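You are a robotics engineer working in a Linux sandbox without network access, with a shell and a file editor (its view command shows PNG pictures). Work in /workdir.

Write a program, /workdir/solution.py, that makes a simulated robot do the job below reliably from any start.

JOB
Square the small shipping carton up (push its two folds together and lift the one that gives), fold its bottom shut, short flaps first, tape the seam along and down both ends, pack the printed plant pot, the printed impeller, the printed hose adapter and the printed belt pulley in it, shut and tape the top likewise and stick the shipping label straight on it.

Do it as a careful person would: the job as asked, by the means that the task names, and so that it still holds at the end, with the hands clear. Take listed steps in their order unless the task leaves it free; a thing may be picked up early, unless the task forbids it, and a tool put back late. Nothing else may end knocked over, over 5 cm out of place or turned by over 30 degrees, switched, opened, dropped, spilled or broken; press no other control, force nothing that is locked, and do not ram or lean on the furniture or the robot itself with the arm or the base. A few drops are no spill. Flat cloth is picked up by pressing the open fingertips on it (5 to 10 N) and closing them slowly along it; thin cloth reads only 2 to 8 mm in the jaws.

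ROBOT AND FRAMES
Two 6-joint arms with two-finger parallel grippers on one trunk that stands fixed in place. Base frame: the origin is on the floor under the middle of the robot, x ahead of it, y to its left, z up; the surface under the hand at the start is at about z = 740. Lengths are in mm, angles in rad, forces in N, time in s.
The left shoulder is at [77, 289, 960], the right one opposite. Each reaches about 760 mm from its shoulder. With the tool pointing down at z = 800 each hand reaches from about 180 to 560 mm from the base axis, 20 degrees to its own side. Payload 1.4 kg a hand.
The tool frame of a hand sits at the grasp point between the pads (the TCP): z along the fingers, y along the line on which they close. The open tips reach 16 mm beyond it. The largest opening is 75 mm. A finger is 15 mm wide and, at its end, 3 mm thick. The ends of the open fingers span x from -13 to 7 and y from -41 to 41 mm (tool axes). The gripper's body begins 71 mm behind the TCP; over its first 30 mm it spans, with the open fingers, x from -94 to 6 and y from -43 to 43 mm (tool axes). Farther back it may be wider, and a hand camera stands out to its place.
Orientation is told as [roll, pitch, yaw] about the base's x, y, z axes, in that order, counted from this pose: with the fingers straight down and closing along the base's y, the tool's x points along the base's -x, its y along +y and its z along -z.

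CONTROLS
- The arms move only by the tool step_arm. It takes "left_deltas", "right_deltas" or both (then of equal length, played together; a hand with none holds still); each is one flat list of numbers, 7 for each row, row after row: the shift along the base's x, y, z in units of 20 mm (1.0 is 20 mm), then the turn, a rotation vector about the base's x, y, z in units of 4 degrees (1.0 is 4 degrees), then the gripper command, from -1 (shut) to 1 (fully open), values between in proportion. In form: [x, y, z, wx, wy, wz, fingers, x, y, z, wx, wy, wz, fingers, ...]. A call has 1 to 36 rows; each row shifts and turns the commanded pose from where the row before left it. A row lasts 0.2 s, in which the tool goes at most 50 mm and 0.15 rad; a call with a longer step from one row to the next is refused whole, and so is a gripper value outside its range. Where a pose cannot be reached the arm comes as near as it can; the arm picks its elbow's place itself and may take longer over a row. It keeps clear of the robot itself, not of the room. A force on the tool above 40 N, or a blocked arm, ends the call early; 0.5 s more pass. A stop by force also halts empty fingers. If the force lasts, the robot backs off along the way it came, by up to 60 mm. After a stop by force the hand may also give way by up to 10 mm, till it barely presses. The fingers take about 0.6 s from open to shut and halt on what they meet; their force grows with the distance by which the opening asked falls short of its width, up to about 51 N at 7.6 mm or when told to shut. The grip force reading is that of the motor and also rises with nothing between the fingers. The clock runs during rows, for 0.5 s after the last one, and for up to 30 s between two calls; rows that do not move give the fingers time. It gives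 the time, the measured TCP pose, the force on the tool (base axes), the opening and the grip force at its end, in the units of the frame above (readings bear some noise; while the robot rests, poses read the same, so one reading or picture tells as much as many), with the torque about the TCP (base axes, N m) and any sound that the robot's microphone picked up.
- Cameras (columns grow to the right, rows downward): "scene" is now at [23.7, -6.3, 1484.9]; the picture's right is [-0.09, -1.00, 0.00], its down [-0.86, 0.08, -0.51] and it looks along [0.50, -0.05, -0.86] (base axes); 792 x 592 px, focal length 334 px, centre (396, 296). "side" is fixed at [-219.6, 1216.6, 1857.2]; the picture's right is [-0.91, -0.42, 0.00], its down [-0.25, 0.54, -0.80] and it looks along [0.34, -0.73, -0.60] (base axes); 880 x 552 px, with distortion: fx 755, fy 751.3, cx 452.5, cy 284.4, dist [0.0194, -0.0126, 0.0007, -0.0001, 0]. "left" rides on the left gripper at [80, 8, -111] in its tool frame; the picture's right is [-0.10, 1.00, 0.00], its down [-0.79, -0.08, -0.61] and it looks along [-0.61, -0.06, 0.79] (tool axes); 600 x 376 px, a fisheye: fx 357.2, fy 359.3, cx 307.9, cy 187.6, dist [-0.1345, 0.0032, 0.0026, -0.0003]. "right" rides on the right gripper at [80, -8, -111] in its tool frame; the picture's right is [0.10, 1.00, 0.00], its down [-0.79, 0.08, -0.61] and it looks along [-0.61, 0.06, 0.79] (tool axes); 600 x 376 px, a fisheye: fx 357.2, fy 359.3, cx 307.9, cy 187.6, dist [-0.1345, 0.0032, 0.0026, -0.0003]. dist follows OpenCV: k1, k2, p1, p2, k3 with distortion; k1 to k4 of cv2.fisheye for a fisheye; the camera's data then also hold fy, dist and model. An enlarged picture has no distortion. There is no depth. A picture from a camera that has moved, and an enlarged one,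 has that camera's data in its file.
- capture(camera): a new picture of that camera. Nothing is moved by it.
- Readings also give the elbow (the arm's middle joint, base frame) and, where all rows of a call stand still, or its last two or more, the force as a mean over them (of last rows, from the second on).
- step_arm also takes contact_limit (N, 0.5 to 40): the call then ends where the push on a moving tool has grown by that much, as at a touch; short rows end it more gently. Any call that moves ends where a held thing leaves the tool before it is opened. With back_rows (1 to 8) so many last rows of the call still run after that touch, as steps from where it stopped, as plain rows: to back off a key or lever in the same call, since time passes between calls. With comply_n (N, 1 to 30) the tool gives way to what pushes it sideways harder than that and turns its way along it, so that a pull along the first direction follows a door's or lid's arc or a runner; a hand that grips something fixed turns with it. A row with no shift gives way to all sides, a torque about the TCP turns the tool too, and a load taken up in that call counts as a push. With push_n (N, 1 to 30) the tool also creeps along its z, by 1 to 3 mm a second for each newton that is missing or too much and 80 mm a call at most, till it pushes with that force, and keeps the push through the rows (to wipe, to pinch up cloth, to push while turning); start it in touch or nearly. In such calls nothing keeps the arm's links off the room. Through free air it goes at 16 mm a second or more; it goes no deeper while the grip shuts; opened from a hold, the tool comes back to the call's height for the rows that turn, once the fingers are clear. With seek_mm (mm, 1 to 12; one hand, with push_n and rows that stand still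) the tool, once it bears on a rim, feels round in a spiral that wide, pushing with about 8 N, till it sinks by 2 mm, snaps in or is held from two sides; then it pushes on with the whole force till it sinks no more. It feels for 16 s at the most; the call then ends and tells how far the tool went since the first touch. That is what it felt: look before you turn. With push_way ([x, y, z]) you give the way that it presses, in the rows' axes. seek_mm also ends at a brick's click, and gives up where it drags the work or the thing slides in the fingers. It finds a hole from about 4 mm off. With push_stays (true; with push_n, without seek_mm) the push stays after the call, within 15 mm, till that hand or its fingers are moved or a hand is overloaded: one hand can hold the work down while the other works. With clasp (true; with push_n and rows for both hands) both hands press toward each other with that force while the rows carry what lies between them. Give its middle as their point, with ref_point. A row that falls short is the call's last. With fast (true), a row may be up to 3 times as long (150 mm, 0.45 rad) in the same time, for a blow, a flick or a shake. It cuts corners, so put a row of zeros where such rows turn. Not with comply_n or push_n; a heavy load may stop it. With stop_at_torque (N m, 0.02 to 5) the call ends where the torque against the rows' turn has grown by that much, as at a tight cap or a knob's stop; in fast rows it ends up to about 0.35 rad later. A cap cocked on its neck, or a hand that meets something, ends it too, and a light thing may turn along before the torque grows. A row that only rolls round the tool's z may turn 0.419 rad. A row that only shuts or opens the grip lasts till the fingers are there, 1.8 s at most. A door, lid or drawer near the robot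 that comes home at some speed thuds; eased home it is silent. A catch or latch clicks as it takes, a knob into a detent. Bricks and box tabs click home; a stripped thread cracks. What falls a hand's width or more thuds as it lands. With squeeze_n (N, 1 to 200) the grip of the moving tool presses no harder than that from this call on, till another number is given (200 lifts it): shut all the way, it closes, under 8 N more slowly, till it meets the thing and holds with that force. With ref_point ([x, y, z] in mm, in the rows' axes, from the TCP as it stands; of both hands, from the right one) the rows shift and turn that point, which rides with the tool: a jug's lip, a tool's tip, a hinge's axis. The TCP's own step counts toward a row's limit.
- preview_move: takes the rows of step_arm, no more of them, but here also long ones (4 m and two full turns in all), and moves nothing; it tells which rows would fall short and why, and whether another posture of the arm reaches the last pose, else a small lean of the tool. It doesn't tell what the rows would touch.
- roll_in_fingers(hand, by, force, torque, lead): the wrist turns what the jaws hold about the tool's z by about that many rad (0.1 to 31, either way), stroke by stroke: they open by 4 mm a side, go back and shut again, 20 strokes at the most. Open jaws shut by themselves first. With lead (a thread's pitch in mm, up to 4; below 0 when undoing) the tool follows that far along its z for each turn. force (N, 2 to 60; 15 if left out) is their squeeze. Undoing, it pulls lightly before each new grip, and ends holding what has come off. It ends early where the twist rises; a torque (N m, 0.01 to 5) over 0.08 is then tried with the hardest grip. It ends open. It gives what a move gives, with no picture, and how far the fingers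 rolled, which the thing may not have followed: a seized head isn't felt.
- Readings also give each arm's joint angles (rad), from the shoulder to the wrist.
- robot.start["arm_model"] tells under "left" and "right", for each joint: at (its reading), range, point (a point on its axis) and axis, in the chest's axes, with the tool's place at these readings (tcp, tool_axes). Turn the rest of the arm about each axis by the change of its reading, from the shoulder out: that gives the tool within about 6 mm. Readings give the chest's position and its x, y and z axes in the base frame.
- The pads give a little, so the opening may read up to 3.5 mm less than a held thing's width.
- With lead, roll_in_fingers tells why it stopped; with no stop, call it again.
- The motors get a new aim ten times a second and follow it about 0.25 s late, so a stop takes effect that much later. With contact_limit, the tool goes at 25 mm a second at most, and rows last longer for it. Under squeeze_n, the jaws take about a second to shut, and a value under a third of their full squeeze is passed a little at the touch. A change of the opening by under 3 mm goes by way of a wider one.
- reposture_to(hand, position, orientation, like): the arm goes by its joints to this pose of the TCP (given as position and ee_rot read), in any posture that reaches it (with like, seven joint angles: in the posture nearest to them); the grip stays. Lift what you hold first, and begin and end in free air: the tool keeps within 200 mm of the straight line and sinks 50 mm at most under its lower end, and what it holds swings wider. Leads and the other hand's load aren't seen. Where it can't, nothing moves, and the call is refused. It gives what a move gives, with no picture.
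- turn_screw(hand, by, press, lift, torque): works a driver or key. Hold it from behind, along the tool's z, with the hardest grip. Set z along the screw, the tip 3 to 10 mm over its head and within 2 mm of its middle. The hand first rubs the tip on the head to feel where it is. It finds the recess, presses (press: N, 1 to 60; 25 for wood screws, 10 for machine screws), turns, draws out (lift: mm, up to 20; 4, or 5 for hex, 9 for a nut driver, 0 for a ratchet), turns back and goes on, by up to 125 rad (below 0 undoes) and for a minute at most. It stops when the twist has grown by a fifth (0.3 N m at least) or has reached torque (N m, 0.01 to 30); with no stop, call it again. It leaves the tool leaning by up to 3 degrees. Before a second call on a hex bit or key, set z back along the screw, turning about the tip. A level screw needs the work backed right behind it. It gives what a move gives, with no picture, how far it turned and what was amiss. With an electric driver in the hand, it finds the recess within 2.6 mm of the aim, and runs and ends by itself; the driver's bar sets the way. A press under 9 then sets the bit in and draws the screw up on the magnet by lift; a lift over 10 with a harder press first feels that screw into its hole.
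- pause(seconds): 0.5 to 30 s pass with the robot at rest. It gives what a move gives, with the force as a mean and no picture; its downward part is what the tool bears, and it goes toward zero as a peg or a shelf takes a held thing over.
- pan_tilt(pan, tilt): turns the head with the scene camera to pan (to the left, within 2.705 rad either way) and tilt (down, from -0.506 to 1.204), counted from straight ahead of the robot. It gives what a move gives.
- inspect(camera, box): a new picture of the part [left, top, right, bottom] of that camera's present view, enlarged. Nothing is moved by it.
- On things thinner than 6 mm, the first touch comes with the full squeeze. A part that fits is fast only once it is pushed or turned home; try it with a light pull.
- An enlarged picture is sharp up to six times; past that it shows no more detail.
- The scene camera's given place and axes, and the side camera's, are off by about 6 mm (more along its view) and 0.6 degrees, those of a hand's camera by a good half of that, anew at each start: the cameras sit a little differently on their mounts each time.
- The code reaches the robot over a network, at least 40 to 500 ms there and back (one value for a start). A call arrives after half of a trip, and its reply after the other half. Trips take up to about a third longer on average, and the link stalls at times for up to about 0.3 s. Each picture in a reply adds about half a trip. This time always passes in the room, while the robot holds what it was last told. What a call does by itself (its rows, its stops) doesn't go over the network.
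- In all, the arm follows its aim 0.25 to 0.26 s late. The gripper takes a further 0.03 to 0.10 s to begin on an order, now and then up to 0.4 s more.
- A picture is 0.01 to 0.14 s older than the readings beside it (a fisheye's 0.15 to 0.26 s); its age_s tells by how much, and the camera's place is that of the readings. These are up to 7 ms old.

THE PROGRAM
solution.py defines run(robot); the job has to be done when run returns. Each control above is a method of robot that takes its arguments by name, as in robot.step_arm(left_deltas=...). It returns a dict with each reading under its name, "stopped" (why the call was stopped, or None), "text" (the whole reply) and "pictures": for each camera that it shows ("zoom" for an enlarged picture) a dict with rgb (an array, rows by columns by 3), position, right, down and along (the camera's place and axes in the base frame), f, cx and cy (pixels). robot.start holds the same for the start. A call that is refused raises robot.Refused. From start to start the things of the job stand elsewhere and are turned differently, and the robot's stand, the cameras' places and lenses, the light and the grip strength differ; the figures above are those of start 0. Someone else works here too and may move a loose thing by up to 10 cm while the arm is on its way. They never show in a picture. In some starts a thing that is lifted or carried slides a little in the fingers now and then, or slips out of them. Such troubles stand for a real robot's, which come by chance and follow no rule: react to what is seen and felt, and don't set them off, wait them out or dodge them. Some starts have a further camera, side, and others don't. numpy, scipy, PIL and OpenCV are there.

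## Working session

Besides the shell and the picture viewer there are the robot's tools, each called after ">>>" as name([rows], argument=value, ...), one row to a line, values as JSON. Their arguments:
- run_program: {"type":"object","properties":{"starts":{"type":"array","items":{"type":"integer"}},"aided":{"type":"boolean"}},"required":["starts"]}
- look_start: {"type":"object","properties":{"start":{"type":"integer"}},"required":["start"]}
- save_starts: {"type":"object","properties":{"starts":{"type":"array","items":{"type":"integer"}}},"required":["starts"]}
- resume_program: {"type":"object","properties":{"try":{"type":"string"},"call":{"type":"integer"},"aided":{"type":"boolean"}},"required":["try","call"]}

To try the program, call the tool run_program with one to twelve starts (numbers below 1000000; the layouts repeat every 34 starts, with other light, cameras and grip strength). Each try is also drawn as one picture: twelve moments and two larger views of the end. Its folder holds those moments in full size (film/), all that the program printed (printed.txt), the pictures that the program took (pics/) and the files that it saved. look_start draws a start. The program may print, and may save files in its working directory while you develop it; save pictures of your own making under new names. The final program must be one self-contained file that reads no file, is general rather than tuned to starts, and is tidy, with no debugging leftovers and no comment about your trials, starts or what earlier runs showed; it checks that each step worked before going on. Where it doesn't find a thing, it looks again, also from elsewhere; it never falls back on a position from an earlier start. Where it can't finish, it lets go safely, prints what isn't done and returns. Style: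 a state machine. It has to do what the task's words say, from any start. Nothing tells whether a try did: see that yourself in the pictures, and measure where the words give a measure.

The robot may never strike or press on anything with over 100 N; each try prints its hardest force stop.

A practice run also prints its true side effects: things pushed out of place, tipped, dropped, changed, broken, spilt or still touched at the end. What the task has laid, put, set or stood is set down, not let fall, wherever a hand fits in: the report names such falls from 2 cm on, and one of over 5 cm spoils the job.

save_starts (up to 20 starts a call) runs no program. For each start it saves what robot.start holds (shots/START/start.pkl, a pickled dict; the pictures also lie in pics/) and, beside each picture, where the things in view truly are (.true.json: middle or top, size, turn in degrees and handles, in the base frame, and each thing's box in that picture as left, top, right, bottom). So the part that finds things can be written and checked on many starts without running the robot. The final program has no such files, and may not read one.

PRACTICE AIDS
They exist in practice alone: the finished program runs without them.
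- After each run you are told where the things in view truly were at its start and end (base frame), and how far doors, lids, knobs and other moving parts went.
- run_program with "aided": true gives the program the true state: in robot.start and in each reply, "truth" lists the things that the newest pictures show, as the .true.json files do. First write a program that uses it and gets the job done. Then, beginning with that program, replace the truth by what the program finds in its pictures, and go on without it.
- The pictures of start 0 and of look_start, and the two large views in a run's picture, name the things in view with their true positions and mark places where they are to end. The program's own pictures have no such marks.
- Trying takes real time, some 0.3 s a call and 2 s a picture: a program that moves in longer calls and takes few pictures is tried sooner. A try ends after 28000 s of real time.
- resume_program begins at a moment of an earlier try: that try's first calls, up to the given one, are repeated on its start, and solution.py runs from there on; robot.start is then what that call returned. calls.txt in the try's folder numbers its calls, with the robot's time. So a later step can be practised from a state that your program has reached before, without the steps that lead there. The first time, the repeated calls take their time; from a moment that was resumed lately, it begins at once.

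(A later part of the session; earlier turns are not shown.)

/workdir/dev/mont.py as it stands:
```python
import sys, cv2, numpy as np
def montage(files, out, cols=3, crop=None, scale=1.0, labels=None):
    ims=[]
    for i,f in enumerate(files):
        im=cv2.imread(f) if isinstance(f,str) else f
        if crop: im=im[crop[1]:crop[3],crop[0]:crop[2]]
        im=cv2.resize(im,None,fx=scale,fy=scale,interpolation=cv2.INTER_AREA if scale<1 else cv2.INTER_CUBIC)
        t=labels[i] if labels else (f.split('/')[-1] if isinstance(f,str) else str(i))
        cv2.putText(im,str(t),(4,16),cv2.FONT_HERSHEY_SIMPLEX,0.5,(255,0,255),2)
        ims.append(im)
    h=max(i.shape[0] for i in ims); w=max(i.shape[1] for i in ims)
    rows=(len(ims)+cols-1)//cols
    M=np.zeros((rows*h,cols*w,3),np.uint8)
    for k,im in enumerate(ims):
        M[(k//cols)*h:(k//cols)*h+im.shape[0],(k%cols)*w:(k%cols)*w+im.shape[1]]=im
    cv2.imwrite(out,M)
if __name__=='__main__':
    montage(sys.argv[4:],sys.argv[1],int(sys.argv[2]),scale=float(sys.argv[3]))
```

```bash
cd /workdir; ls runs/128_start35 | head -40; ls runs/128_start35/film; grep -n "^##\|^==\|^ *!" runs/128_start35/log.txt | head -60; grep -n "label" runs/128_start35/log.txt | head -20; cat dev/harness.py
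```

```text
calls.txt
film
film.png
log.txt
pics
printed.txt
scene.pkl
snap_000_survey.json
snap_000_survey.pkl
snap_008_make_room.json
snap_008_make_room.pkl
snap_012_recover.json
snap_012_recover.pkl
snap_020_make_room.json
snap_020_make_room.pkl
snap_039_recover.json
snap_039_recover.pkl
snap_047_make_room.json
snap_047_make_room.pkl
snap_071_make_room.json
snap_071_make_room.pkl
snap_094_make_room.json
snap_094_make_room.pkl
snap_118_fetch_gun.json
snap_118_fetch_gun.pkl
snap_118_make_room.json
snap_118_make_room.pkl
snap_143_align.json
snap_143_align.pkl
snap_152_align.json
snap_152_align.pkl
snap_160_align.json
snap_160_align.pkl
snap_168_align.json
snap_168_align.pkl
snap_169_square.json
snap_169_square.pkl
snap_193_stand_up.json
snap_193_stand_up.pkl
snap_204_stand_up.json
00_0s.png
01_103s.png
02_238s.png
03_509s.png
04_781s.png
05_1033s.png
06_1264s.png
07_1280s.png
08_1296s.png
09_1312s.png
10_1328s.png
11_1369s.png
1:== survey call 0
8:== make_room call 8
11:   ! left hand out of reach, approached as far as the arm can: row 2 (row 2: the arm would meet the robot's body; short by 11.0 mm and 0.0 rad)
13:##  make_room: the move ended early: a pose was out of reach
14:== recover call 12
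21:== make_room call 20
37:   ! stopped in row 3 (left hand): the held thing left the tool; the commanded pose is now the measured one
39:##  make_room: the move ended early: stopped in row 3 (left hand): the held thing left the tool; the commanded pose is now the measured one
40:== recover call 39
47:== make_room call 47
69:== make_room call 71
91:== make_room call 94
114:== make_room call 118
115:== fetch_gun call 118
139:== align call 143
150:== align call 152
159:== align call 160
168:== align call 168
170:== square call 169
193:== stand_up call 193
208:== stand_up call 204
213:== crease_short_flaps call 206
225:== fold_short_flaps call 217
231:== fold_long_flaps call 223
252:== tape call 244
272:   ! heard: rip, rip
274:   ! heard: rip
279:   ! heard: rip
281:   ! heard: rip
286:   ! heard: rip, rip, rip, rip
289:   ! heard: rip, rip
291:   ! heard: rip, rip
300:   ! heard: rip
303:   ! heard: rip
309:   ! heard: snap
321:== check_tape call 305
326:== turn_over call 307
338:== turn_over call 317
350:== turn_over call 327
363:== turn_over call 337
367:== spread_long_flaps call 339
379:== spread_short_flaps call 351
390:== pack call 362
417:== pack call 390
447:== pack call 421
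477:== pack call 452
493:   ! stopped in row 5 (left hand): the held thing left the tool; the commanded pose is now the measured one
495:##  pack: the move ended early: stopped in row 5 (left hand): the held thing left the tool; the commanded pose is now the measured one
496:== recover call 471
503:== pack call 479
529:== pack call 506
530:== crease_short_flaps call 506
542:== fold_short_flaps call 517
548:== fold_long_flaps call 523
569:== tape call 544
588:   ! heard: rip
590:   ! heard: rip
595:   ! heard: rip
597:   ! heard: rip, rip
602:   ! heard: rip, rip, rip
6:   > find_label #8 363,293,-161 | 364,294,815 y-72.0 t0
665:== fetch_label call 627
666:   > find_label #628 None | 310,16,740 y-136.0 t0
667:   > find_label #629 None | 310,16,740 y-136.0 t0
668:   > find_label #631 None | 310,16,740 y-136.0 t0
669:   > find_label #633 None | 310,16,740 y-136.0 t0
670:   > find_label #635 None | 310,16,740 y-136.0 t0
671:   > find_label #637 None | 310,16,740 y-136.0 t0
672:   > find_label #639 None | 310,16,740 y-136.0 t0
673:##  fetch_label: the label was not found
680:== fetch_label call 645
681:   > find_label #646 None | 310,16,740 y-136.0 t0
682:   > find_label #647 None | 310,16,740 y-136.0 t0
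683:   > find_label #649 None | 310,16,740 y-136.0 t0
684:   > find_label #651 None | 310,16,740 y-136.0 t0
685:   > find_label #653 None | 310,16,740 y-136.0 t0
686:   > find_label #655 None | 310,16,740 y-136.0 t0
687:   > find_label #657 None | 310,16,740 y-136.0 t0
688:##  fetch_label: the label was not found
695:== fetch_label call 663


# ---- development harness
import pickle as _pk, sys as _sys, glob as _glob, traceback as _tb, os as _os, json as _json
np.set_printoptions(precision=1,suppress=True,linewidth=170)
def _log(*a):
    with open('log.txt','a') as f: f.write(' '.join(map(str,a))+'\n')
_I=lambda v:','.join('%d'%round(float(x)) for x in v)
class _Rec:
    def __init__(s,robot): s._r=robot; s.Refused=robot.Refused; s.start=robot.start; s.n=0; s.truth={}; s.fresh={}
    def __getattr__(s,name):
        def f(**kw):
            s.n+=1; rep=getattr(s._r,name)(**kw)
            if rep.get('pictures'): s.fresh={t['name']:t for t in rep.get('truth',[])}; s.truth.update(s.fresh)
            for l in rep['text'].split('\n'):
                if l.startswith('heard') or 'out of reach' in l or 'stopped in' in l: _log('   !',l[:180])
            return rep
        return f
def _caller():
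    f=_sys._getframe(2)
    while f and not isinstance(f.f_locals.get('self'),Job) or f.f_code.co_name in ('travel','rest','feel','press','m'): f=f.f_back
    return '%s:%d'%(f.f_code.co_name[:10],f.f_lineno-_L0)
_L0=Job.run.__code__.co_firstlineno-int(_JOBLINE)
_move=Arms.move
def _lmove(s,*a,**k):
    try: _move(s,*a,**k)
    finally:
        o='#%d %ds %s %s'%(s.robot.n,s.reading['time_s'],_caller(),_sys._getframe(1).f_code.co_name[:3])
        for h in HANDS:
            if h in k:
                pt=s.aim[h].loads[0][1] if s.burden[h] and s.burden[h].weight>2 and s.aim[h].loads else None
                o+=' |%s %s e%s F%s w%.1f'%(h[0],_I(s.pose(h).tip),_I(s.beyond(h,s.aim[h],pt)),_I(s.reading[h+'_wrist_force']),s.width(h))+(' g%.0f'%s.grip_force(h) if s.width(h)<1 and 'label' in _caller()+_sys._getframe(1).f_code.co_name or 'labe' in _caller() else '')
        _log(o)
Arms.move=_lmove
def _tc(R):
    T=R.fresh; N='small shipping carton'; o=''
    if N in T: o='C %s y%s t%s '%(_I(T[N]['centre']),T[N].get('yaw'),T[N].get('tilt'))
    if N+' inside' in T: o+='in %s '%_I(T[N+' inside']['top'])
    return o+' '.join('%s=%d'%(''.join(w[0] for w in n[22:].replace(' flap','').split()),t['now']) for n,t in sorted(T.items()) if n.startswith(N) and 'now' in t)
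def _wrap(name,show):
    g=globals()[name]
    def f(*a,**k):
        r=g(*a,**k); _log('   >',name,'#%d'%_R.n,show(r,a)); return r
    globals()[name]=f
_T=lambda n:(lambda t:t and _I(t['centre'])+' y%s t%s'%(t.get('yaw'),t.get('tilt')))(_R.fresh.get(n))
_wrap('fit_carton',lambda r,a:'%s %s q%.2f | %s'%(_I(r[0]),r[1],r[2],_tc(_R)))
_wrap('find_flat',lambda r,a:'%s | %s'%(r and _I(r),_T('small shipping carton')))
_wrap('find_gun',lambda r,a:'%s | %s'%(r and _I(r),_T(next((k for k in _R.fresh if 'gun' in k),''))))
_wrap('find_label',lambda r,a:'%s | %s'%(r and _I(r),_T('shipping label')))
_wrap('refine_gun',lambda r,a:'%s from %s | %s'%(r and _I(r),_I(a[1]),_T(next((k for k in _R.fresh if 'gun' in k),''))))
_wrap('refine_part',lambda r,a:'%s %s from %s | %s'%(a[1].name,r and _I(r),_I(a[2]),_T('printed '+a[1].name)))
_cv=Job.carton_view
def _lcv(s,*a):
    v=_cv(s,*a)
    if _sys._getframe(1).f_code.co_name not in ('look_at_carton','check_carton','stand_up','turn_over','look_at_lying_carton'): _log('   > view #%d'%_R.n,_tc(_R))
    return v
Job.carton_view=_lcv
class _Pk(_pk.Pickler):
    def persistent_id(s,o):
        if o is _R: return 'robot'
        if isinstance(o,Part): return 'part:'+o.name
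        if isinstance(o,type) and globals().get(o.__name__) is o and o is not Rotation: return 'class:'+o.__name__
class _Un(_pk.Unpickler):
    def persistent_load(s,k): return _R if k=='robot' else globals()[k[6:]] if k[0]=='c' else next(p for p in PARTS if p.name==k[5:])
def _key(r): return [round(float(x),1) for x in [r['time_s'],*r['left_position'],*r['right_position']]]
_MOST=8
def run(robot):
    global _R
    _R=_Rec(robot); job=None
    try:
        if robot.start['time_s']>1:
            best=min(((abs(vec(_json.load(open(f)))-_key(robot.start))@vec(.2,1,1,1,1,1,1),-_os.path.getmtime(f),f) for f in _glob.glob('/workdir/runs/*/snap_*.json')))
            f=best[2][:-4]+'pkl'; job,_R.n=_Un(open(f,'rb')).load(); _log('resumed',f,round(best[0],1),job.state); job.arms.reading=robot.start
            globals()["job"]=job; exec(_PATCH,globals())
        else: job=Job(_R)
        step=Job.step
        def lstep(s):
            _log('== %s call %d'%(s.state,_R.n)); name='snap_%03d_%s'%(_R.n,s.state)
            s.arms.reading={k:v for k,v in s.arms.reading.items() if k!='pictures'}
            if s.eyes.camera: s.eyes.camera.rgb=None
            _Pk(open(name+'.pkl','wb')).dump((s,_R.n)); _json.dump(_key(s.arms.reading),open(name+'.json','w'))
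            if s.state==_STOP or s.visits['recover',s.top]>=_MOST: raise SystemExit
            step(s)
            if s.state=='make_room' and name.endswith('survey'):
                p,sc=s.plan,s.scene; _log('plan',*map(_I,(p.squaring,p.square_on,p.taping,p.parking)),'bench',_I(sc.bench),'board',sc.board and _I(sc.board),'mount',s.eyes.mount)
                _pk.dump({**{k:getattr(sc,k) and tuple(getattr(sc,k)) for k in ('bench','board','feeder','gun','carton')},'parts':{p.name:tuple(v) for p,v in sc.parts.items()}},open('scene.pkl','wb'))
        Job.step=lstep; job.run(); _log('== end',job.state)
    except SystemExit: _log('== stopped')
    except Exception: _log('== EXC',_tb.format_exc()[-700:])
_wrap('refine_grip',lambda r,a:'lean %s roller %s'%(turn_between(a[2].axes,r.axes),a[1].axes@(r.axes.T@(ROLLER-r.position)-a[2].axes.T@(ROLLER-a[2].position))))
_wrap('refine_label',lambda r,a:'%s from %s | %s %s'%(r and np.array(r),np.array(a[2]),_T('shipping label'),_tc(_R)))
_sd=Job.set_down
def _lsd(s,*a):
    r=_sd(s,*a); s.eyes.robot.capture(camera='scene'); _log('   > parts',[(n[8:12],_I(t['centre']),t.get('tilt')) for n,t in _R.fresh.items() if n.startswith('printed')],_tc(_R)[:50]); return r
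Job.set_down=_lsd
def _stepwise(job,every=2,cam='side'):
    move=Arms.move
    def m(*a,**k):
        L=[v for v in k.values() if isinstance(v,list)]
        n=len(L[0]) if L else 1
        if _sys._getframe(1).f_code.co_name in ('travel','touch'): return move(*a,**k)
        for i in range(0,n,every):
            move(*a,**{h:(v[i:i+every] if isinstance(v,list) else v) for h,v in k.items()})
            p=_R.capture(camera=cam)['pictures'][cam]; _log('   > step #%d'%_R.n,_tc(_R))
    Arms.move=m
_wrap('find_posture',lambda r,a:r[1])
def print(*a): _log('## ',*a)
_rs=Arms.resync
def _lrs(s,h):
    e=s.beyond(h,s.aim[h]); _rs(s,h); _log('   > resync',h,_I(e),'->',_I(s.beyond(h,s.aim[h])),s.reading['text'][:60].replace('\n',' '))
Arms.resync=_lrs
_wrap('taped_share',lambda r,a:'%.2f'%r)
def _zooms(job,point,half,first,last):
    move=Arms.move
    def m(*a,**k):
        move(*a,**k)
        if _R.n>last: raise SystemExit
        if _R.n>=first:
            v=job.eyes.close_up(point,half); cv2.imwrite('z_%03d.png'%_R.n,v.rgb[...,::-1].astype(np.uint8))
            for c in _CAMS: cv2.imwrite('z_%03d_%s.png'%(_R.n,c),np.asarray(_R.capture(camera=c)['pictures'][c]['rgb'])[...,::-1])
            _log('   > zoom #%d'%_R.n,_tc(_R)[:40],_T(_WHAT))
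    Arms.move=m
_CAMS=[]; _WHAT='red tape gun'
```

```bash
cd /workdir; sed -n 1,195p runs/128_start35/log.txt | cut -c1-170; ls runs/128_start35/pics | tr '\n' ' ' | cut -c1-3000
```

```text
== survey call 0
#1 3s survey:209 tra |l 395,299,1217 e1,-1,-3 F0,0,-2 w0.0 |r 394,-300,1219 e0,0,-1 F2,3,5 w0.0
   > find_flat #5 352,70,176 | 350,69,742 y-3.0 t0
   > find_gun #6 554,-332,4 | None
   > find_gun #7 555,-332,4 | None
   > find_label #8 363,293,-161 | 364,294,815 y-72.0 t0
plan 484,-110,90 416,-50,90 446,-80,139 248,-393,-100 bench 198,442,0 board 637,-14,2 mount [-1.8 -0.2  7.  -0.1  0.1  0.3]
== make_room call 8
#9 37s reach_roun:250 tra |l 266,303,812 e3,2,3 F0,0,3 w65.0
   > refine_part #11 impeller 257,315,0 from 262,303,0 | 262,307,753 y165.0 t0
   ! left hand out of reach, approached as far as the arm can: row 2 (row 2: the arm would meet the robot's body; short by 11.0 mm and 0.0 rad)
#12 40s reach_roun:263 rea |l 266,304,810 e0,0,0 F-5,2,15 w64.7
##  make_room: the move ended early: a pose was out of reach
== recover call 12
#14 44s draw_back:121 dra |l 259,303,853 e-6,-2,-12 F1,0,-2 w65.0
#15 48s let_go:102 tra |l 389,301,1206 e-5,1,-14 F-1,2,-4 w65.0
   > resync left -5,1,-14 -> 0,0,0 time_s: 49.7 left_position: [378.6, 299.7, 1224.1] left_ee_r
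#17 50s let_go:102 tra |r 394,-300,1218 e0,0,-2 F0,0,0 w0.0
   > resync right 0,0,-2 -> 0,0,-2 time_s: 51.6 left_position: [378.7, 299.6, 1224.1] left_ee_r
#19 52s let_go:108 tra |l 394,300,1220 e0,0,0 F0,0,0 w65.0 |r 394,-300,1218 e0,0,-2 F1,0,0 w0.0
== make_room call 20
#21 59s reach_roun:250 tra |l 260,304,809 e0,-1,0 F-2,1,2 w65.0
   > refine_part #23 impeller 262,311,0 from 258,299,0 | 262,307,753 y165.0 t0
#24 61s reach_roun:263 rea |l 260,311,767 e-2,-1,1 F-1,-1,3 w64.7
#25 63s reach_roun:264 tou |l 260,312,762 e-2,0,6 F-6,-2,10 w64.4
#26 64s reach_roun:264 tou |l 261,313,761 e-1,2,11 F-10,-5,18 w64.1
#27 65s reach_roun:265 rea |l 259,313,768 e-3,1,1 F-1,-4,-3 w65.0
   > refine_part #29 impeller 262,314,0 from 262,311,0 | 262,307,753 y165.0 t0
#30 68s reach_roun:263 rea |l 258,320,773 e-6,1,2 F-3,-1,5 w64.7
#31 69s reach_roun:264 tou |l 256,321,763 e-8,2,2 F-4,-3,6 w64.4
#32 70s reach_roun:264 tou |l 257,323,763 e-7,3,10 F-10,-5,19 w64.1
#33 71s reach_roun:265 rea |l 256,322,768 e-7,3,0 F-1,-3,-3 w65.0
   > refine_part #35 impeller 263,315,0 from 262,314,0 | 262,307,753 y165.0 t0
#36 73s reach_roun:273 rea |l 256,322,767 e-9,2,0 F-3,-2,1 w64.7
#37 74s reach_roun:274 set |l 255,322,765 e-17,3,-1 F-6,-2,1 w64.7
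#38 77s pick:291 fin |l 272,320,767 e0,2,1 F0,-1,1 w11.8
   ! stopped in row 3 (left hand): the held thing left the tool; the commanded pose is now the measured one
#39 79s pick:292 pic |l 270,321,782 e0,0,0 F-1,-1,1 w0.0
##  make_room: the move ended early: stopped in row 3 (left hand): the held thing left the tool; the commanded pose is now the measured one
== recover call 39
#41 82s draw_back:121 dra |l 267,319,835 e-2,2,-2 F1,1,-1 w0.0
#42 87s let_go:102 tra |l 394,300,1218 e0,0,-2 F0,0,-2 w0.0
   > resync left 0,0,-2 -> 0,1,-2 time_s: 88.6 left_position: [378.8, 300.7, 1222.5] left_ee_r
#44 89s let_go:102 tra |r 394,-300,1219 e0,0,-1 F0,0,1 w0.0
   > resync right 0,0,-1 -> 0,0,-1 time_s: 90.5 left_position: [378.8, 300.7, 1222.6] left_ee_r
#46 91s let_go:108 tra |l 394,300,1219 e1,0,-1 F0,0,-3 w0.0 |r 394,-300,1219 e0,0,-1 F0,0,1 w0.0
== make_room call 47
#48 97s reach_roun:250 tra |l 269,298,810 e1,1,1 F3,-1,0 w65.2
   > refine_part #50 impeller 269,306,0 from 268,298,0 | 272,297,753 y152.0 t0
#51 100s reach_roun:263 rea |l 269,301,767 e1,0,1 F0,-1,3 w65.2
#52 101s reach_roun:264 tou |l 270,302,757 e1,0,1 F-3,-3,3 w65.2
#53 102s reach_roun:264 tou |l 270,302,748 e1,0,1 F1,-1,0 w65.2
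#54 104s reach_roun:264 tou |l 268,302,739 e0,0,2 F-1,0,4 w65.2
#55 105s reach_roun:264 tou |l 268,300,739 e-1,-1,10 F-5,4,21 w65.0
#56 106s reach_roun:265 rea |l 267,300,746 e-1,-2,0 F2,2,-3 w65.2
   > refine_part #58 impeller 269,302,0 from 269,306,0 | 272,297,753 y152.0 t0
#59 108s reach_roun:273 rea |l 270,300,745 e0,-1,1 F-1,0,1 w65.2
#60 110s pick:291 fin |l 270,299,745 e1,-1,1 F3,3,0 w52.1
#61 111s pick:292 pic |l 268,298,814 e-1,-2,0 F0,0,-3 w52.1
#63 120s stand_part:239 tra |l 518,368,804 e-1,1,1 F-8,0,0 w52.1
#64 122s set_down:302 set |l 520,369,764 e0,1,3 F10,1,0 w52.1
#65 123s set_down:303 tou |l 519,368,749 e0,0,6 F0,0,2 w52.1
#66 124s set_down:303 tou |l 519,368,749 e0,1,12 F5,-1,3 w52.1
#67 125s set_down:304 set |l 518,368,750 e-1,0,0 F1,0,-1 w52.1
#68 126s set_down:307 fin |l 518,367,750 e-1,0,0 F2,0,-1 w64.1
   > parts [('plan', '328,434,764', 0), ('impe', '522,367,753', 0), ('hose', '394,-203,759', 0), ('belt', '313,-378,751', 0)] C 350,69,742 y-3.0 t0 in 347,25,818 bt=0 bw=
#70 128s stand_part:242 sta |l 517,367,814 e-2,0,-4 F0,0,-2 w64.1
#71 131s set_aside:233 tra |l 394,301,1220 e0,1,0 F0,0,4 w64.1
== make_room call 71
#72 136s reach_roun:250 tra |r 317,-377,814 e2,1,2 F0,0,2 w74.5
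   > refine_part #74 belt pulley 309,-378,0 from 313,-377,0 | 313,-378,751 y34.0 t0
#75 139s reach_roun:263 rea |r 313,-379,767 e1,0,1 F0,0,2 w74.5
#76 141s reach_roun:264 tou |r 313,-379,758 e1,0,2 F1,0,1 w74.5
#77 142s reach_roun:264 tou |r 313,-379,749 e1,0,2 F0,-1,1 w74.5
#78 143s reach_roun:264 tou |r 314,-379,741 e2,0,2 F2,-2,-2 w74.5
#79 144s reach_roun:264 tou |r 314,-379,739 e2,0,8 F-1,1,13 w74.5
#80 145s reach_roun:265 rea |r 310,-377,748 e-2,1,-1 F1,0,-4 w74.5
   > refine_part #82 belt pulley 312,-377,0 from 309,-378,0 | 313,-378,751 y34.0 t0
#83 148s reach_roun:273 rea |r 313,-377,748 e-1,0,1 F-2,-1,1 w74.5
#84 150s pick:291 fin |r 313,-377,748 e-1,0,1 F-2,-1,1 w44.5
#85 152s pick:292 pic |r 312,-377,815 e-2,0,-2 F0,0,-2 w44.5
#86 154s stand_part:239 tra |r 409,-446,806 e-1,1,0 F-4,2,-1 w44.5
#87 155s set_down:302 set |r 411,-446,765 e1,1,1 F0,-1,1 w44.5
#88 157s set_down:303 tou |r 411,-447,748 e1,0,2 F-3,1,4 w44.5
#89 158s set_down:303 tou |r 411,-447,748 e1,0,10 F-2,0,6 w44.5
#90 159s set_down:304 set |r 412,-446,749 e2,1,0 F2,0,-2 w44.5
#91 160s set_down:307 fin |r 410,-446,749 e0,1,-1 F-1,0,0 w56.6
   > parts [('plan', '328,434,764', 0), ('impe', '522,367,753', 0), ('hose', '394,-203,759', 0), ('belt', '410,-448,751', 0)] C 350,69,742 y-3.0 t0 in 347,25,818 bb=0 fb=
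#93 161s stand_part:242 sta |r 408,-445,818 e-2,2,-3 F-1,0,-3 w56.6
#94 165s set_aside:233 tra |r 395,-302,1218 e1,-2,-2 F-1,2,-6 w56.6
== make_room call 94
#95 169s reach_roun:250 tra |r 397,-201,813 e1,-1,1 F-5,-2,1 w74.5
   > refine_part #97 hose adapter 394,-207,0 from 393,-201,0 | 394,-203,759 y-132.0 t0
#98 172s reach_roun:263 rea |r 396,-203,767 e0,1,1 F0,0,2 w74.5
#99 173s reach_roun:264 tou |r 396,-203,757 e1,1,1 F0,1,2 w74.5
#100 175s reach_roun:264 tou |r 396,-203,749 e1,1,1 F-1,1,2 w74.5
#101 176s reach_roun:264 tou |r 397,-203,741 e2,1,2 F2,-1,1 w74.5
#102 177s reach_roun:264 tou |r 397,-203,739 e1,1,8 F0,0,5 w74.5
#103 178s reach_roun:265 rea |r 391,-205,745 e-4,0,-4 F2,0,-3 w74.5
   > refine_part #105 hose adapter 395,-207,0 from 394,-207,0 | 394,-203,759 y-132.0 t0
#106 180s reach_roun:273 rea |r 395,-206,746 e-2,0,-1 F-1,-1,0 w74.5
#107 181s reach_roun:274 set |r 399,-205,748 e-1,0,0 F-2,0,0 w74.5
#108 183s pick:291 fin |r 399,-205,748 e0,0,0 F1,1,0 w48.7
#109 185s pick:292 pic |r 395,-207,814 e-2,-1,-3 F1,0,-2 w48.7
#110 189s stand_part:239 tra |r 494,-473,807 e-1,2,1 F-6,3,0 w48.7
#111 190s set_down:302 set |r 496,-474,767 e2,0,3 F3,0,1 w48.7
#112 192s set_down:303 tou |r 496,-474,749 e2,0,3 F-8,3,2 w48.7
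#113 193s set_down:303 tou |r 496,-474,749 e2,0,10 F-1,1,3 w48.7
#114 194s set_down:304 set |r 496,-474,750 e1,0,0 F2,-1,0 w48.7
#115 195s set_down:307 fin |r 495,-473,749 e1,1,-1 F2,-1,0 w60.5
   > parts [('plan', '328,434,764', 0), ('impe', '522,367,753', 0), ('hose', '491,-475,759', 0), ('belt', '410,-448,751', 0)] C 350,69,742 y-3.0 t0 in 347,25,818 bb=0
#117 196s stand_part:242 sta |r 493,-473,816 e-1,1,-5 F0,0,-2 w60.5
#118 200s set_aside:233 tra |r 394,-301,1219 e0,-1,-1 F-1,1,-1 w60.5
== make_room call 118
== fetch_gun call 118
   > find_gun #119 554,-332,4 | None
   > find_gun #120 555,-332,4 | None
#121 204s reach_roun:250 tra |r 477,-353,816 e0,1,1 F0,1,1 w60.5
   > refine_gun #123 548,-331,6 from 555,-332,4 | 553,-331,769 y4.0 t0
#124 208s reach_roun:263 rea |r 474,-353,769 e2,1,3 F2,0,2 w60.5
#125 209s reach_roun:264 tou |r 474,-354,759 e2,1,3 F-2,1,1 w60.5
#126 210s reach_roun:264 tou |r 473,-354,751 e1,1,3 F-4,0,2 w60.5
#127 211s reach_roun:264 tou |r 474,-354,745 e2,1,3 F0,0,3 w60.5
#128 212s reach_roun:264 tou |r 474,-354,740 e2,1,5 F0,-1,3 w60.5
#129 213s reach_roun:264 tou |r 474,-354,740 e2,0,10 F-1,0,4 w60.5
#130 214s reach_roun:265 rea |r 468,-354,748 e-4,1,-6 F1,0,-3 w60.5
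   > refine_gun #132 555,-328,7 from 548,-331,6 | 553,-331,769 y4.0 t0
#133 216s reach_roun:273 rea |r 479,-355,754 e1,-1,2 F0,-1,1 w60.5
#134 217s reach_roun:274 set |r 477,-355,753 e1,-1,2 F0,0,1 w60.5
#135 218s take_gun:334 fin |r 477,-355,752 e1,-1,2 F2,0,2 w21.8
#136 221s take_gun:339 tak |r 478,-354,824 e1,1,-3 F5,0,-6 w21.8
#137 226s lay_gun:343 tra |r 244,-313,819 e-1,-1,0 F1,2,-1 w21.8
#138 228s lay_gun:344 lay |r 244,-312,765 e-2,-1,1 F0,1,-2 w21.8
#139 229s lay_gun:345 lay |r 248,-320,752 e3,-9,3 F-2,1,5 w21.8
#140 231s lay_gun:347 lay |r 249,-319,750 e3,-7,2 F2,-2,8 w21.8
#141 232s lay_gun:352 fin |r 248,-316,749 e3,-4,1 F0,0,2 w55.7
#142 234s lay_gun:353 lay |r 244,-313,827 e-1,-2,-2 F0,1,-1 w55.7
#143 238s carry_gun:318 tra |r 394,-303,1216 e0,-3,-4 F-1,-1,-2 w55.7
== align call 143
   > find_flat #144 351,67,177 | 350,69,742 y-3.0 t0
#145 242s slide:364 tra |l 283,69,788 e2,-1,3 F0,2,1 w0.0
#146 247s slide:364 tra |r 541,55,786 e0,-4,1 F-5,-5,1 w0.0
   > fit_carton #147 350,70,177 [] q0.72 | C 350,69,742 y-3.0 t0 in 347,25,818 bb=0 bt=0 bw=178 fb=0 ft=0 lb=0 lt=0 lw=2
   > fit_carton #147 350,70,177 [] q0.72 | C 350,69,742 y-3.0 t0 in 347,25,818 bb=0 bt=0 bw=178 fb=0 ft=0 lb=0 lt=0 lw=2
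#148 251s slide:366 tou |l 282,70,750 e0,0,8 F-2,1,6 w0.0 |r 545,57,750 e3,-1,8 F0,-1,3 w0.0
#149 252s slide:366 tou |l 282,70,750 e0,0,14 F0,2,10 w0.0 |r 548,60,749 e7,1,13 F0,-1,2 w0.0
#150 257s slide:372 sli |l 241,79,751 e0,0,1 F4,-3,3 w0.0 |r 460,-56,749 e1,8,0 F3,3,4 w0.0
#151 260s slide:374 sli |l 240,80,789 e-1,2,-1 F1,-1,-2 w0.0 |r 457,-63,787 e-2,1,-3 F4,2,-2 w0.0
#152 264s slide:375 tra |l 395,299,1219 e1,-1,-1 F2,-2,5 w0.0 |r 396,-300,1221 e2,0,1 F1,2,-1 w0.0
== align call 152
   > find_flat #153 307,48,151 | 305,49,742 y-29.0 t0
#154 268s slide:364 tra |l 247,81,789 e1,-2,4 F0,-1,1 w0.0 |r 473,-46,788 e0,-1,3 F0,0,2 w0.0
   > fit_carton #155 307,49,151 [] q0.90 | C 305,49,742 y-29.0 t0 in 284,10,818 bb=0 bt=0 bw=178 fb=0 ft=0 lb=0 lt=0 lw=2
#156 272s slide:366 tou |l 247,81,751 e1,-1,9 F-1,0,6 w0.0 |r 474,-45,750 e1,0,8 F0,0,4 w0.0
#157 273s slide:366 tou |l 247,81,750 e1,-2,14 F-1,2,10 w0.0 |r 474,-44,749 e1,0,13 F-2,-1,6 w0.0
#158 279s slide:372 sli |l 378,25,752 e7,1,2 F-2,1,4 w0.0 |r 477,-210,750 e-1,4,1 F4,5,4 w0.0
#159 281s slide:374 sli |l 371,27,787 e-1,3,-3 F2,-2,-2 w0.0 |r 476,-211,787 e-3,3,-3 F6,1,-3 w0.0
#160 285s slide:375 tra |l 394,300,1220 e1,0,0 F3,-2,5 w0.0 |r 395,-300,1220 e1,0,0 F0,0,-1 w0.0
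== align call 160
   > find_flat #161 401,-35,114 | 400,-33,742 y-66.0 t0
#162 289s slide:364 tra |l 373,31,789 e1,2,4 F2,1,0 w0.0 |r 478,-209,788 e0,-1,3 F-2,-1,1 w0.0
   > fit_carton #163 402,-36,114 [] q0.98 | C 400,-33,742 y-66.0 t0 in 359,-51,818 bb=0 bt=0 bw=178 fb=0 ft=0 lb=0 lt=0 lw=2
#164 292s slide:366 tou |l 374,28,752 e1,-1,10 F-1,2,4 w0.0 |r 480,-208,750 e2,0,8 F-2,-1,3 w0.0
#165 293s slide:366 tou |l 374,28,751 e1,-1,15 F0,1,7 w0.0 |r 480,-208,750 e2,0,14 F-2,0,6 w0.0
#166 298s slide:372 sli |l 482,-37,754 e-2,3,3 F-7,5,6 w0.0 |r 480,-298,750 e-4,2,1 F3,4,3 w0.0
#167 300s slide:374 sli |l 482,-37,787 e-2,3,-3 F1,-1,-1 w0.0 |r 482,-297,787 e-2,3,-3 F0,0,-2 w0.0
#168 304s slide:375 tra |l 394,299,1223 e0,-1,3 F2,-2,3 w0.0 |r 395,-299,1219 e1,1,-1 F0,-1,-2 w0.0
== align call 168
   > find_flat #169 480,-106,90 | 477,-105,742 y-90.0 t0
== square call 169
#170 310s square:423 tra |l 372,-124,788 e0,1,3 F-4,11,2 w0.0
#171 314s square:423 tra |r 566,-122,787 e-2,-2,2 F-5,-3,2 w0.0
   > fit_carton #172 472,-105,92 [] q0.97 | C 477,-105,742 y-90.0 t0 in 432,-105,818 bb=0 bt=0 bw=178 fb=0 ft=0 lb=0 lt=0 lw=2
#173 317s pin:402 tou |l 372,-126,758 e1,0,6 F-1,1,2 w0.0 |r 569,-120,765 e2,1,5 F1,0,1 w0.0
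#174 318s pin:402 tou |l 372,-127,758 e1,-1,12 F-1,4,4 w0.0 |r 569,-121,759 e1,0,5 F0,0,1 w0.0
#175 319s pin:402 tou |l 373,-127,758 e1,-2,12 F0,2,4 w0.0 |r 568,-121,752 e1,0,4 F-2,-1,2 w0.0
#176 320s pin:402 tou |l 373,-127,758 e1,-2,12 F-1,2,3 w0.0 |r 569,-120,748 e2,1,6 F-2,0,1 w0.0
#177 321s pin:402 tou |l 373,-127,758 e1,-2,12 F-2,2,4 w0.0 |r 570,-120,748 e3,1,10 F-2,0,3 w0.0
#178 323s pin:404 pin |r 569,-121,747 e1,0,-1 F1,1,8 w0.0
#179 325s pin:407 pin |l 332,-126,759 e0,-1,6 F1,-2,1 w0.0
#180 328s pin:410 pin |l 351,-126,749 e-12,0,1 F-5,3,2 w0.0
#181 331s pin:414 pin |l 349,-125,747 e-2,0,-3 F-6,5,10 w0.0
#182 335s square:426 squ |l 348,-125,745 e-3,0,-4 F-2,0,13 w0.0 |r 448,-387,782 e0,0,2 F-9,4,0 w0.0
#183 338s square:427 tou |r 450,-387,740 e1,-2,4 F1,0,2 w0.0
#184 339s square:427 tou |r 450,-386,740 e2,-2,10 F-9,3,6 w0.0
#185 340s square:428 squ |r 450,-385,741 e1,-2,-2 F9,-5,-2 w0.0
#186 342s square:429 tou |r 448,-364,741 e-1,-1,-2 F8,-5,-3 w0.0
#187 343s square:429 tou |r 448,-363,740 e-1,-9,-3 F2,-4,-1 w0.0
#189 357s raise_fold:444 rai |l 349,-126,746 e-2,-1,-4 F-3,0,13 w0.0 |r 443,-109,848 e-6,-4,6 F0,-6,5 w0.0
#191 370s raise_fold:446 rai |l 349,-125,746 e-2,0,-4 F-2,0,13 w0.0 |r 450,-293,899 e1,1,0 F-1,2,0 w0.0
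#192 372s raise_fold:447 rai |l 346,-118,786 e1,0,-2 F3,-4,-2 w0.0 |r 450,-320,899 e1,0,1 F-3,2,0 w0.0
#193 379s raise_fold:448 tra |l 394,301,1220 e0,1,0 F0,-3,-2 w0.0 |r 396,-301,1219 e2,-1,-1 F0,0,1 w0.0
== stand_up call 193
   > fit_carton #194 455,-101,91 [] q0.91 | C 478,-104,742 y-90.0 t0 in 434,-104,819 bb=0 bt=0 bw=88 rb=0 rw=91
   > find_posture #194 lying
000_left.json 000_left.png 000_right.json 000_right.png 000_scene.json 000_scene.png 000_side.json 000_side.png 003_scene.json 003_scene.png 005_scene.json 005_scene.png 006_scene.json 006_scene.png 007_zoom.json 007_zoom.png 008_zoom.json 008_zoom.png 012_zoom.json 012_zoom.png 023_scene.json 023_scene.png 027_zoom.json 027_zoom.png 034_zoom.json 034_zoom.png 041_zoom.json 041_zoom.png 056_scene.json 056_scene.png 060_zoom.json 060_zoom.png 069_zoom.json 069_zoom.png 083_scene.json 083_scene.png 089_zoom.json 089_zoom.png 098_zoom.json 098_zoom.png 109_scene.json 109_scene.png 115_zoom.json 115_zoom.png 124_zoom.json 124_zoom.png 136_scene.json 136_scene.png 139_scene.json 139_scene.png 140_zoom.json 140_zoom.png 143_zoom.json 143_zoom.png 153_zoom.json 153_zoom.png 166_scene.json 166_scene.png 169_zoom.json 169_zoom.png 176_scene.json 176_scene.png 178_zoom.json 178_zoom.png 185_scene.json 185_scene.png 187_zoom.json 187_zoom.png 194_scene.json 194_scene.png 197_zoom.json 197_zoom.png 223_zoom.json 223_zoom.png 224_zoom.json 224_zoom.png 226_zoom.json 226_zoom.png 231_zoom.json 231_zoom.png 235_zoom.json 235_zoom.png 236_zoom.json 236_zoom.png 237_zoom.json 237_zoom.png 239_zoom.json 239_zoom.png 256_zoom.json 256_zoom.png 258_zoom.json 258_zoom.png 262_zoom.json 262_zoom.png 279_zoom.json 279_zoom.png 280_scene.json 280_scene.png 281_zoom.json 281_zoom.png 284_zoom.json 284_zoom.png 292_zoom.json 292_zoom.png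 300_zoom.json 300_zoom.png 312_zoom.json 312_zoom.png 314_zoom.json 314_zoom.png 317_zoom.json 317_zoom.png 344_zoom.json 344_zoom.png 345_zoom.json 345_zoom.png 346_zoom.json 346_zoom.png 347_zoom.json 347_zoom.png 349_zoom.json 349_zoom.png 356_zoom.json 356_zoom.png 357_zoom.json 357_zoom.png 360_zoom.json 360_zoom.png 367_zoom.json 367_zoom.png 368_zoom.json 368_zoom.png 370_zoom.json 370_zoom.png 378_zoom.json 378_zoom.png 379_zoom.json 379_zoom.png 380_zoom.json 380_zoom.png 383_zoom.json 383_zoom.png 386_zoom.json 386_zoom.png 393_zoom.json 393_zoom.png 396_zoom.json 396_zoom.png 399_zoom.json 399_zoom.png 404_zoom.json 404_zoom.png 407_zoom.json 407_zoom.png 415_zoom.json 415_zoom.png 423_zoom.json 423_zoom.png 430_scene.json 430_scene.png 433_zoom.json 433_zoom.png 436_zoom.json 436_zoom.png 446_zoom.json 446_zoom.png 453_zoom.json 453_zoom.png 462_scene.json 462_scene.png 465_zoom.json 465_zoom.png 468_zoom.json 468_zoom.png 479_zoom.json 479_zoom.png 486_zoom.json 486_zoom.png 494_scene.json 494_scene.png 497_zoom.json 497_zoom.png 500_zoom.json 500_zoom.png 503_zoom.json 503_zoom.png 511_zoom.json 511_zoom.png 523_scene.json 523_scene.png 524_zoom.json 524_zoom.png 527_zoom.json 527_zoom.png 535_zoom.json 535_zoom.png 541_zoom.json 541_zoom.png 548_scene.json 548_scene.png 551_zoom.json 551_zoom.png 553_zoom.json 553_zoom.png 569_zoom.json 569_zoom.png 571_zoom.json 571_zoom.png 575_zoom.json 575_zoom.png 591_zoom.json 591_zoom.png 592_scene.json 592_scene.png 593_zoom.json 593_zoom.png 596_zoom.json 596_zoom.png 604_zoom.json
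```

```bash
cd /workdir; python3 dev/mont.py view/a.png 3 .6 runs/128_start35/film/0[0-5]*.png
```

```text
(no output)
```

View /workdir/view/a.png

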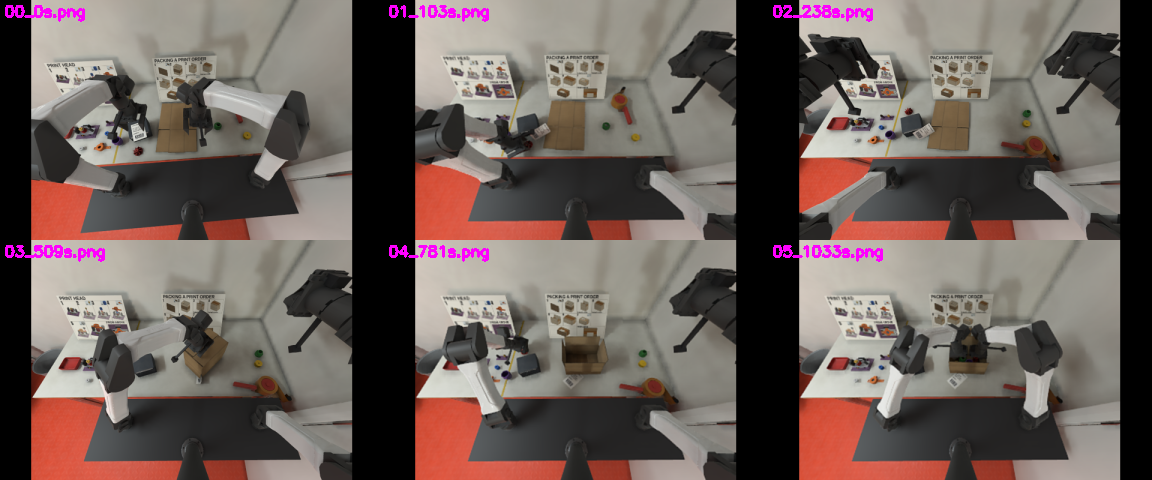

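```bash
cd /workdir; ls runs/128_start52/pics | grep png | tail -70 | tr '\n' ' '; ls runs/128_start52/film; sed -n '598,622p' runs/128_start52/calls.txt | cut -c1-200; for r in runs/128_start*; do echo $r; grep -A14 "^== fetch_label" $r/log.txt | head -14 | grep "pinch_labe.*fin\|fetch_labe:88[479]" | cut -c1-100; done
```

```text
444_zoom.png 452_scene.png 455_zoom.png 457_zoom.png 473_zoom.png 475_zoom.png 479_zoom.png 495_zoom.png 496_scene.png 497_zoom.png 500_zoom.png 509_zoom.png 516_zoom.png 528_zoom.png 530_zoom.png 533_zoom.png 557_zoom.png 566_zoom.png 567_scene.png 568_zoom.png 571_zoom.png 580_zoom.png 587_zoom.png 599_zoom.png 601_zoom.png 604_zoom.png 626_zoom.png 627_zoom.png 628_scene.png 629_zoom.png 632_zoom.png 641_zoom.png 653_scene.png 654_zoom.png 655_zoom.png 668_zoom.png 670_zoom.png 671_zoom.png 679_zoom.png 680_scene.png 682_scene.png 684_scene.png 686_scene.png 688_zoom.png 690_zoom.png 697_zoom.png 698_scene.png 700_scene.png 702_scene.png 704_scene.png 706_zoom.png 708_zoom.png 715_zoom.png 716_scene.png 718_scene.png 720_scene.png 722_scene.png 724_zoom.png 726_zoom.png 733_zoom.png 734_scene.png 736_scene.png 738_scene.png 740_scene.png 742_zoom.png 744_zoom.png 763_scene.png 764_zoom.png 771_scene.png 772_zoom.png 00_0s.png
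01_91s.png
02_172s.png
03_393s.png
04_657s.png
05_896s.png
06_1185s.png
07_1280s.png
08_1296s.png
09_1311s.png
10_1325s.png
11_1367s.png
598 1227.2 s step_arm
599 1228.8 s step_arm
600 1232.3 s step_arm
601 1232.4 s capture
602 1232.8 s inspect
603 1233.2 s inspect
604 1237.5 s step_arm
605 1239.8 s step_arm
606 1241.0 s step_arm
607 1242.2 s step_arm
608 1243.1 s step_arm
609 1245.3 s step_arm
610 1246.5 s step_arm
611 1247.4 s step_arm
612 1249.0 s step_arm
613 1250.1 s step_arm
614 1255.3 s step_arm
615 1256.7 s step_arm
616 1256.9 s inspect
617 1261.9 s step_arm
618 1262.0 s inspect
619 1262.3 s inspect
620 1264.5 s pause
621 1266.2 s step_arm
622 1270.0 s step_arm
runs/128_start35
runs/128_start38
#563 1105s fetch_labe:884 fet |l 643,190,836 e1,0,3 F-11,7,4 w0.0 g38
#567 1110s pinch_labe:900 fin |l 655,216,814 e0,-2,4 F10,-5,0 w0.2 g57
#568 1115s fetch_labe:887 fet |l 633,137,890 e0,2,-7 F-10,8,1 w0.2 g57
#569 1116s fetch_labe:889 fet |l 633,137,936 e0,2,-7 F-2,1,-1 w0.2 g57
runs/128_start39
#562 1165s fetch_labe:884 fet |l 567,124,827 e3,4,-6 F-2,2,0 w0.0 g43
#566 1171s pinch_labe:900 fin |l 588,139,831 e2,2,14 F-3,-1,3 w0.0 g54
#567 1176s fetch_labe:887 fet |l 527,88,891 e2,6,-5 F-2,2,-2 w0.0 g55
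#568 1177s fetch_labe:889 fet |l 528,86,942 e2,4,0 F-5,5,-2 w0.0 g55
runs/128_start41
runs/128_start42
#515 1028s fetch_labe:884 fet |l 515,222,833 e-1,-3,0 F3,0,-3 w0.0 g40
#519 1033s pinch_labe:900 fin |l 535,245,819 e-3,-4,7 F-2,-1,1 w0.3 g52
#520 1038s fetch_labe:887 fet |l 479,181,902 e-1,-2,0 F0,1,-2 w0.3 g52
#521 1039s fetch_labe:889 fet |l 479,181,946 e-1,-2,-1 F0,2,-1 w0.3 g52
runs/128_start43
#578 1193s fetch_labe:884 fet |l 439,207,832 e1,1,-1 F2,1,-3 w0.0 g34
#582 1198s pinch_labe:900 fin |l 458,226,821 e-1,0,6 F-1,1,4 w0.1 g50
#583 1203s fetch_labe:887 fet |l 399,168,898 e-1,2,-4 F2,1,-1 w0.1 g50
#584 1205s fetch_labe:889 fet |l 400,169,943 e0,2,-4 F0,-1,-1 w0.1 g50
runs/128_start44
#623 1527s fetch_labe:884 fet |l 598,251,834 e-2,1,1 F-5,3,2 w0.0 g43
#627 1533s pinch_labe:900 fin |l 608,275,833 e-3,-2,2 F-3,1,1 w0.4 g56
#628 1538s fetch_labe:887 fet |l 595,194,915 e-1,0,2 F7,-5,-2 w0.4 g56
#629 1540s fetch_labe:889 fet |l 595,194,952 e-1,0,-5 F-4,6,-1 w0.4 g56
runs/128_start48
#584 1138s fetch_labe:884 fet |l 473,290,831 e-1,0,-2 F0,0,1 w0.0 g42
#587 1142s pinch_labe:900 fin |l 501,303,813 e-1,0,3 F1,-1,1 w0.2 g60
#588 1147s fetch_labe:887 fet |l 420,281,894 e0,3,-1 F4,-3,-6 w0.2 g60
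#589 1149s fetch_labe:889 fet |l 418,280,938 e-2,1,-2 F1,2,-5 w0.2 g60
runs/128_start52
#609 1245s fetch_labe:884 fet |l 542,255,829 e4,-1,-4 F1,1,-3 w0.0 g35
#613 1250s pinch_labe:900 fin |l 560,275,808 e1,-2,1 F-3,1,2 w0.0 g48
#614 1255s fetch_labe:887 fet |l 502,219,887 e2,0,-4 F5,0,-4 w0.0 g39
#615 1256s fetch_labe:889 fet |l 502,219,933 e2,1,-4 F4,-3,-2 w0.0 g39
runs/128_start55
#611 1249s fetch_labe:884 fet |l 492,205,831 e1,0,-2 F2,-1,-3 w0.0 g39
#614 1253s pinch_labe:900 fin |l 514,223,804 e0,-1,2 F-2,-1,1 w0.0 g48
#615 1259s fetch_labe:887 fet |l 454,164,884 e0,0,-3 F0,3,-2 w0.0 g49
#616 1260s fetch_labe:889 fet |l 454,164,928 e0,0,-4 F2,1,-2 w0.0 g49
runs/128_start57
#501 1049s fetch_labe:884 fet |l 584,309,827 e-3,3,-6 F1,1,-5 w0.0 g36
#505 1054s pinch_labe:900 fin |l 609,327,827 e-3,1,0 F-3,-1,2 w0.2 g51
#506 1059s fetch_labe:887 fet |l 548,271,905 e-1,3,-4 F4,1,-5 w0.3 g51
#507 1061s fetch_labe:889 fet |l 546,272,948 e-3,3,-6 F0,1,-2 w0.3 g51
runs/128_start69
#641 1342s fetch_labe:884 fet |l 295,268,831 e3,-2,-2 F3,-2,-2 w0.0 g40
#645 1347s pinch_labe:900 fin |l 320,285,834 e6,-3,16 F-5,-4,11 w0.5 g52
#646 1352s fetch_labe:887 fet |l 238,258,900 e2,-2,-2 F2,-2,-3 w0.2 g52
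#647 1354s fetch_labe:889 fet |l 239,257,944 e2,-3,-3 F-1,1,-2 w0.2 g52
```

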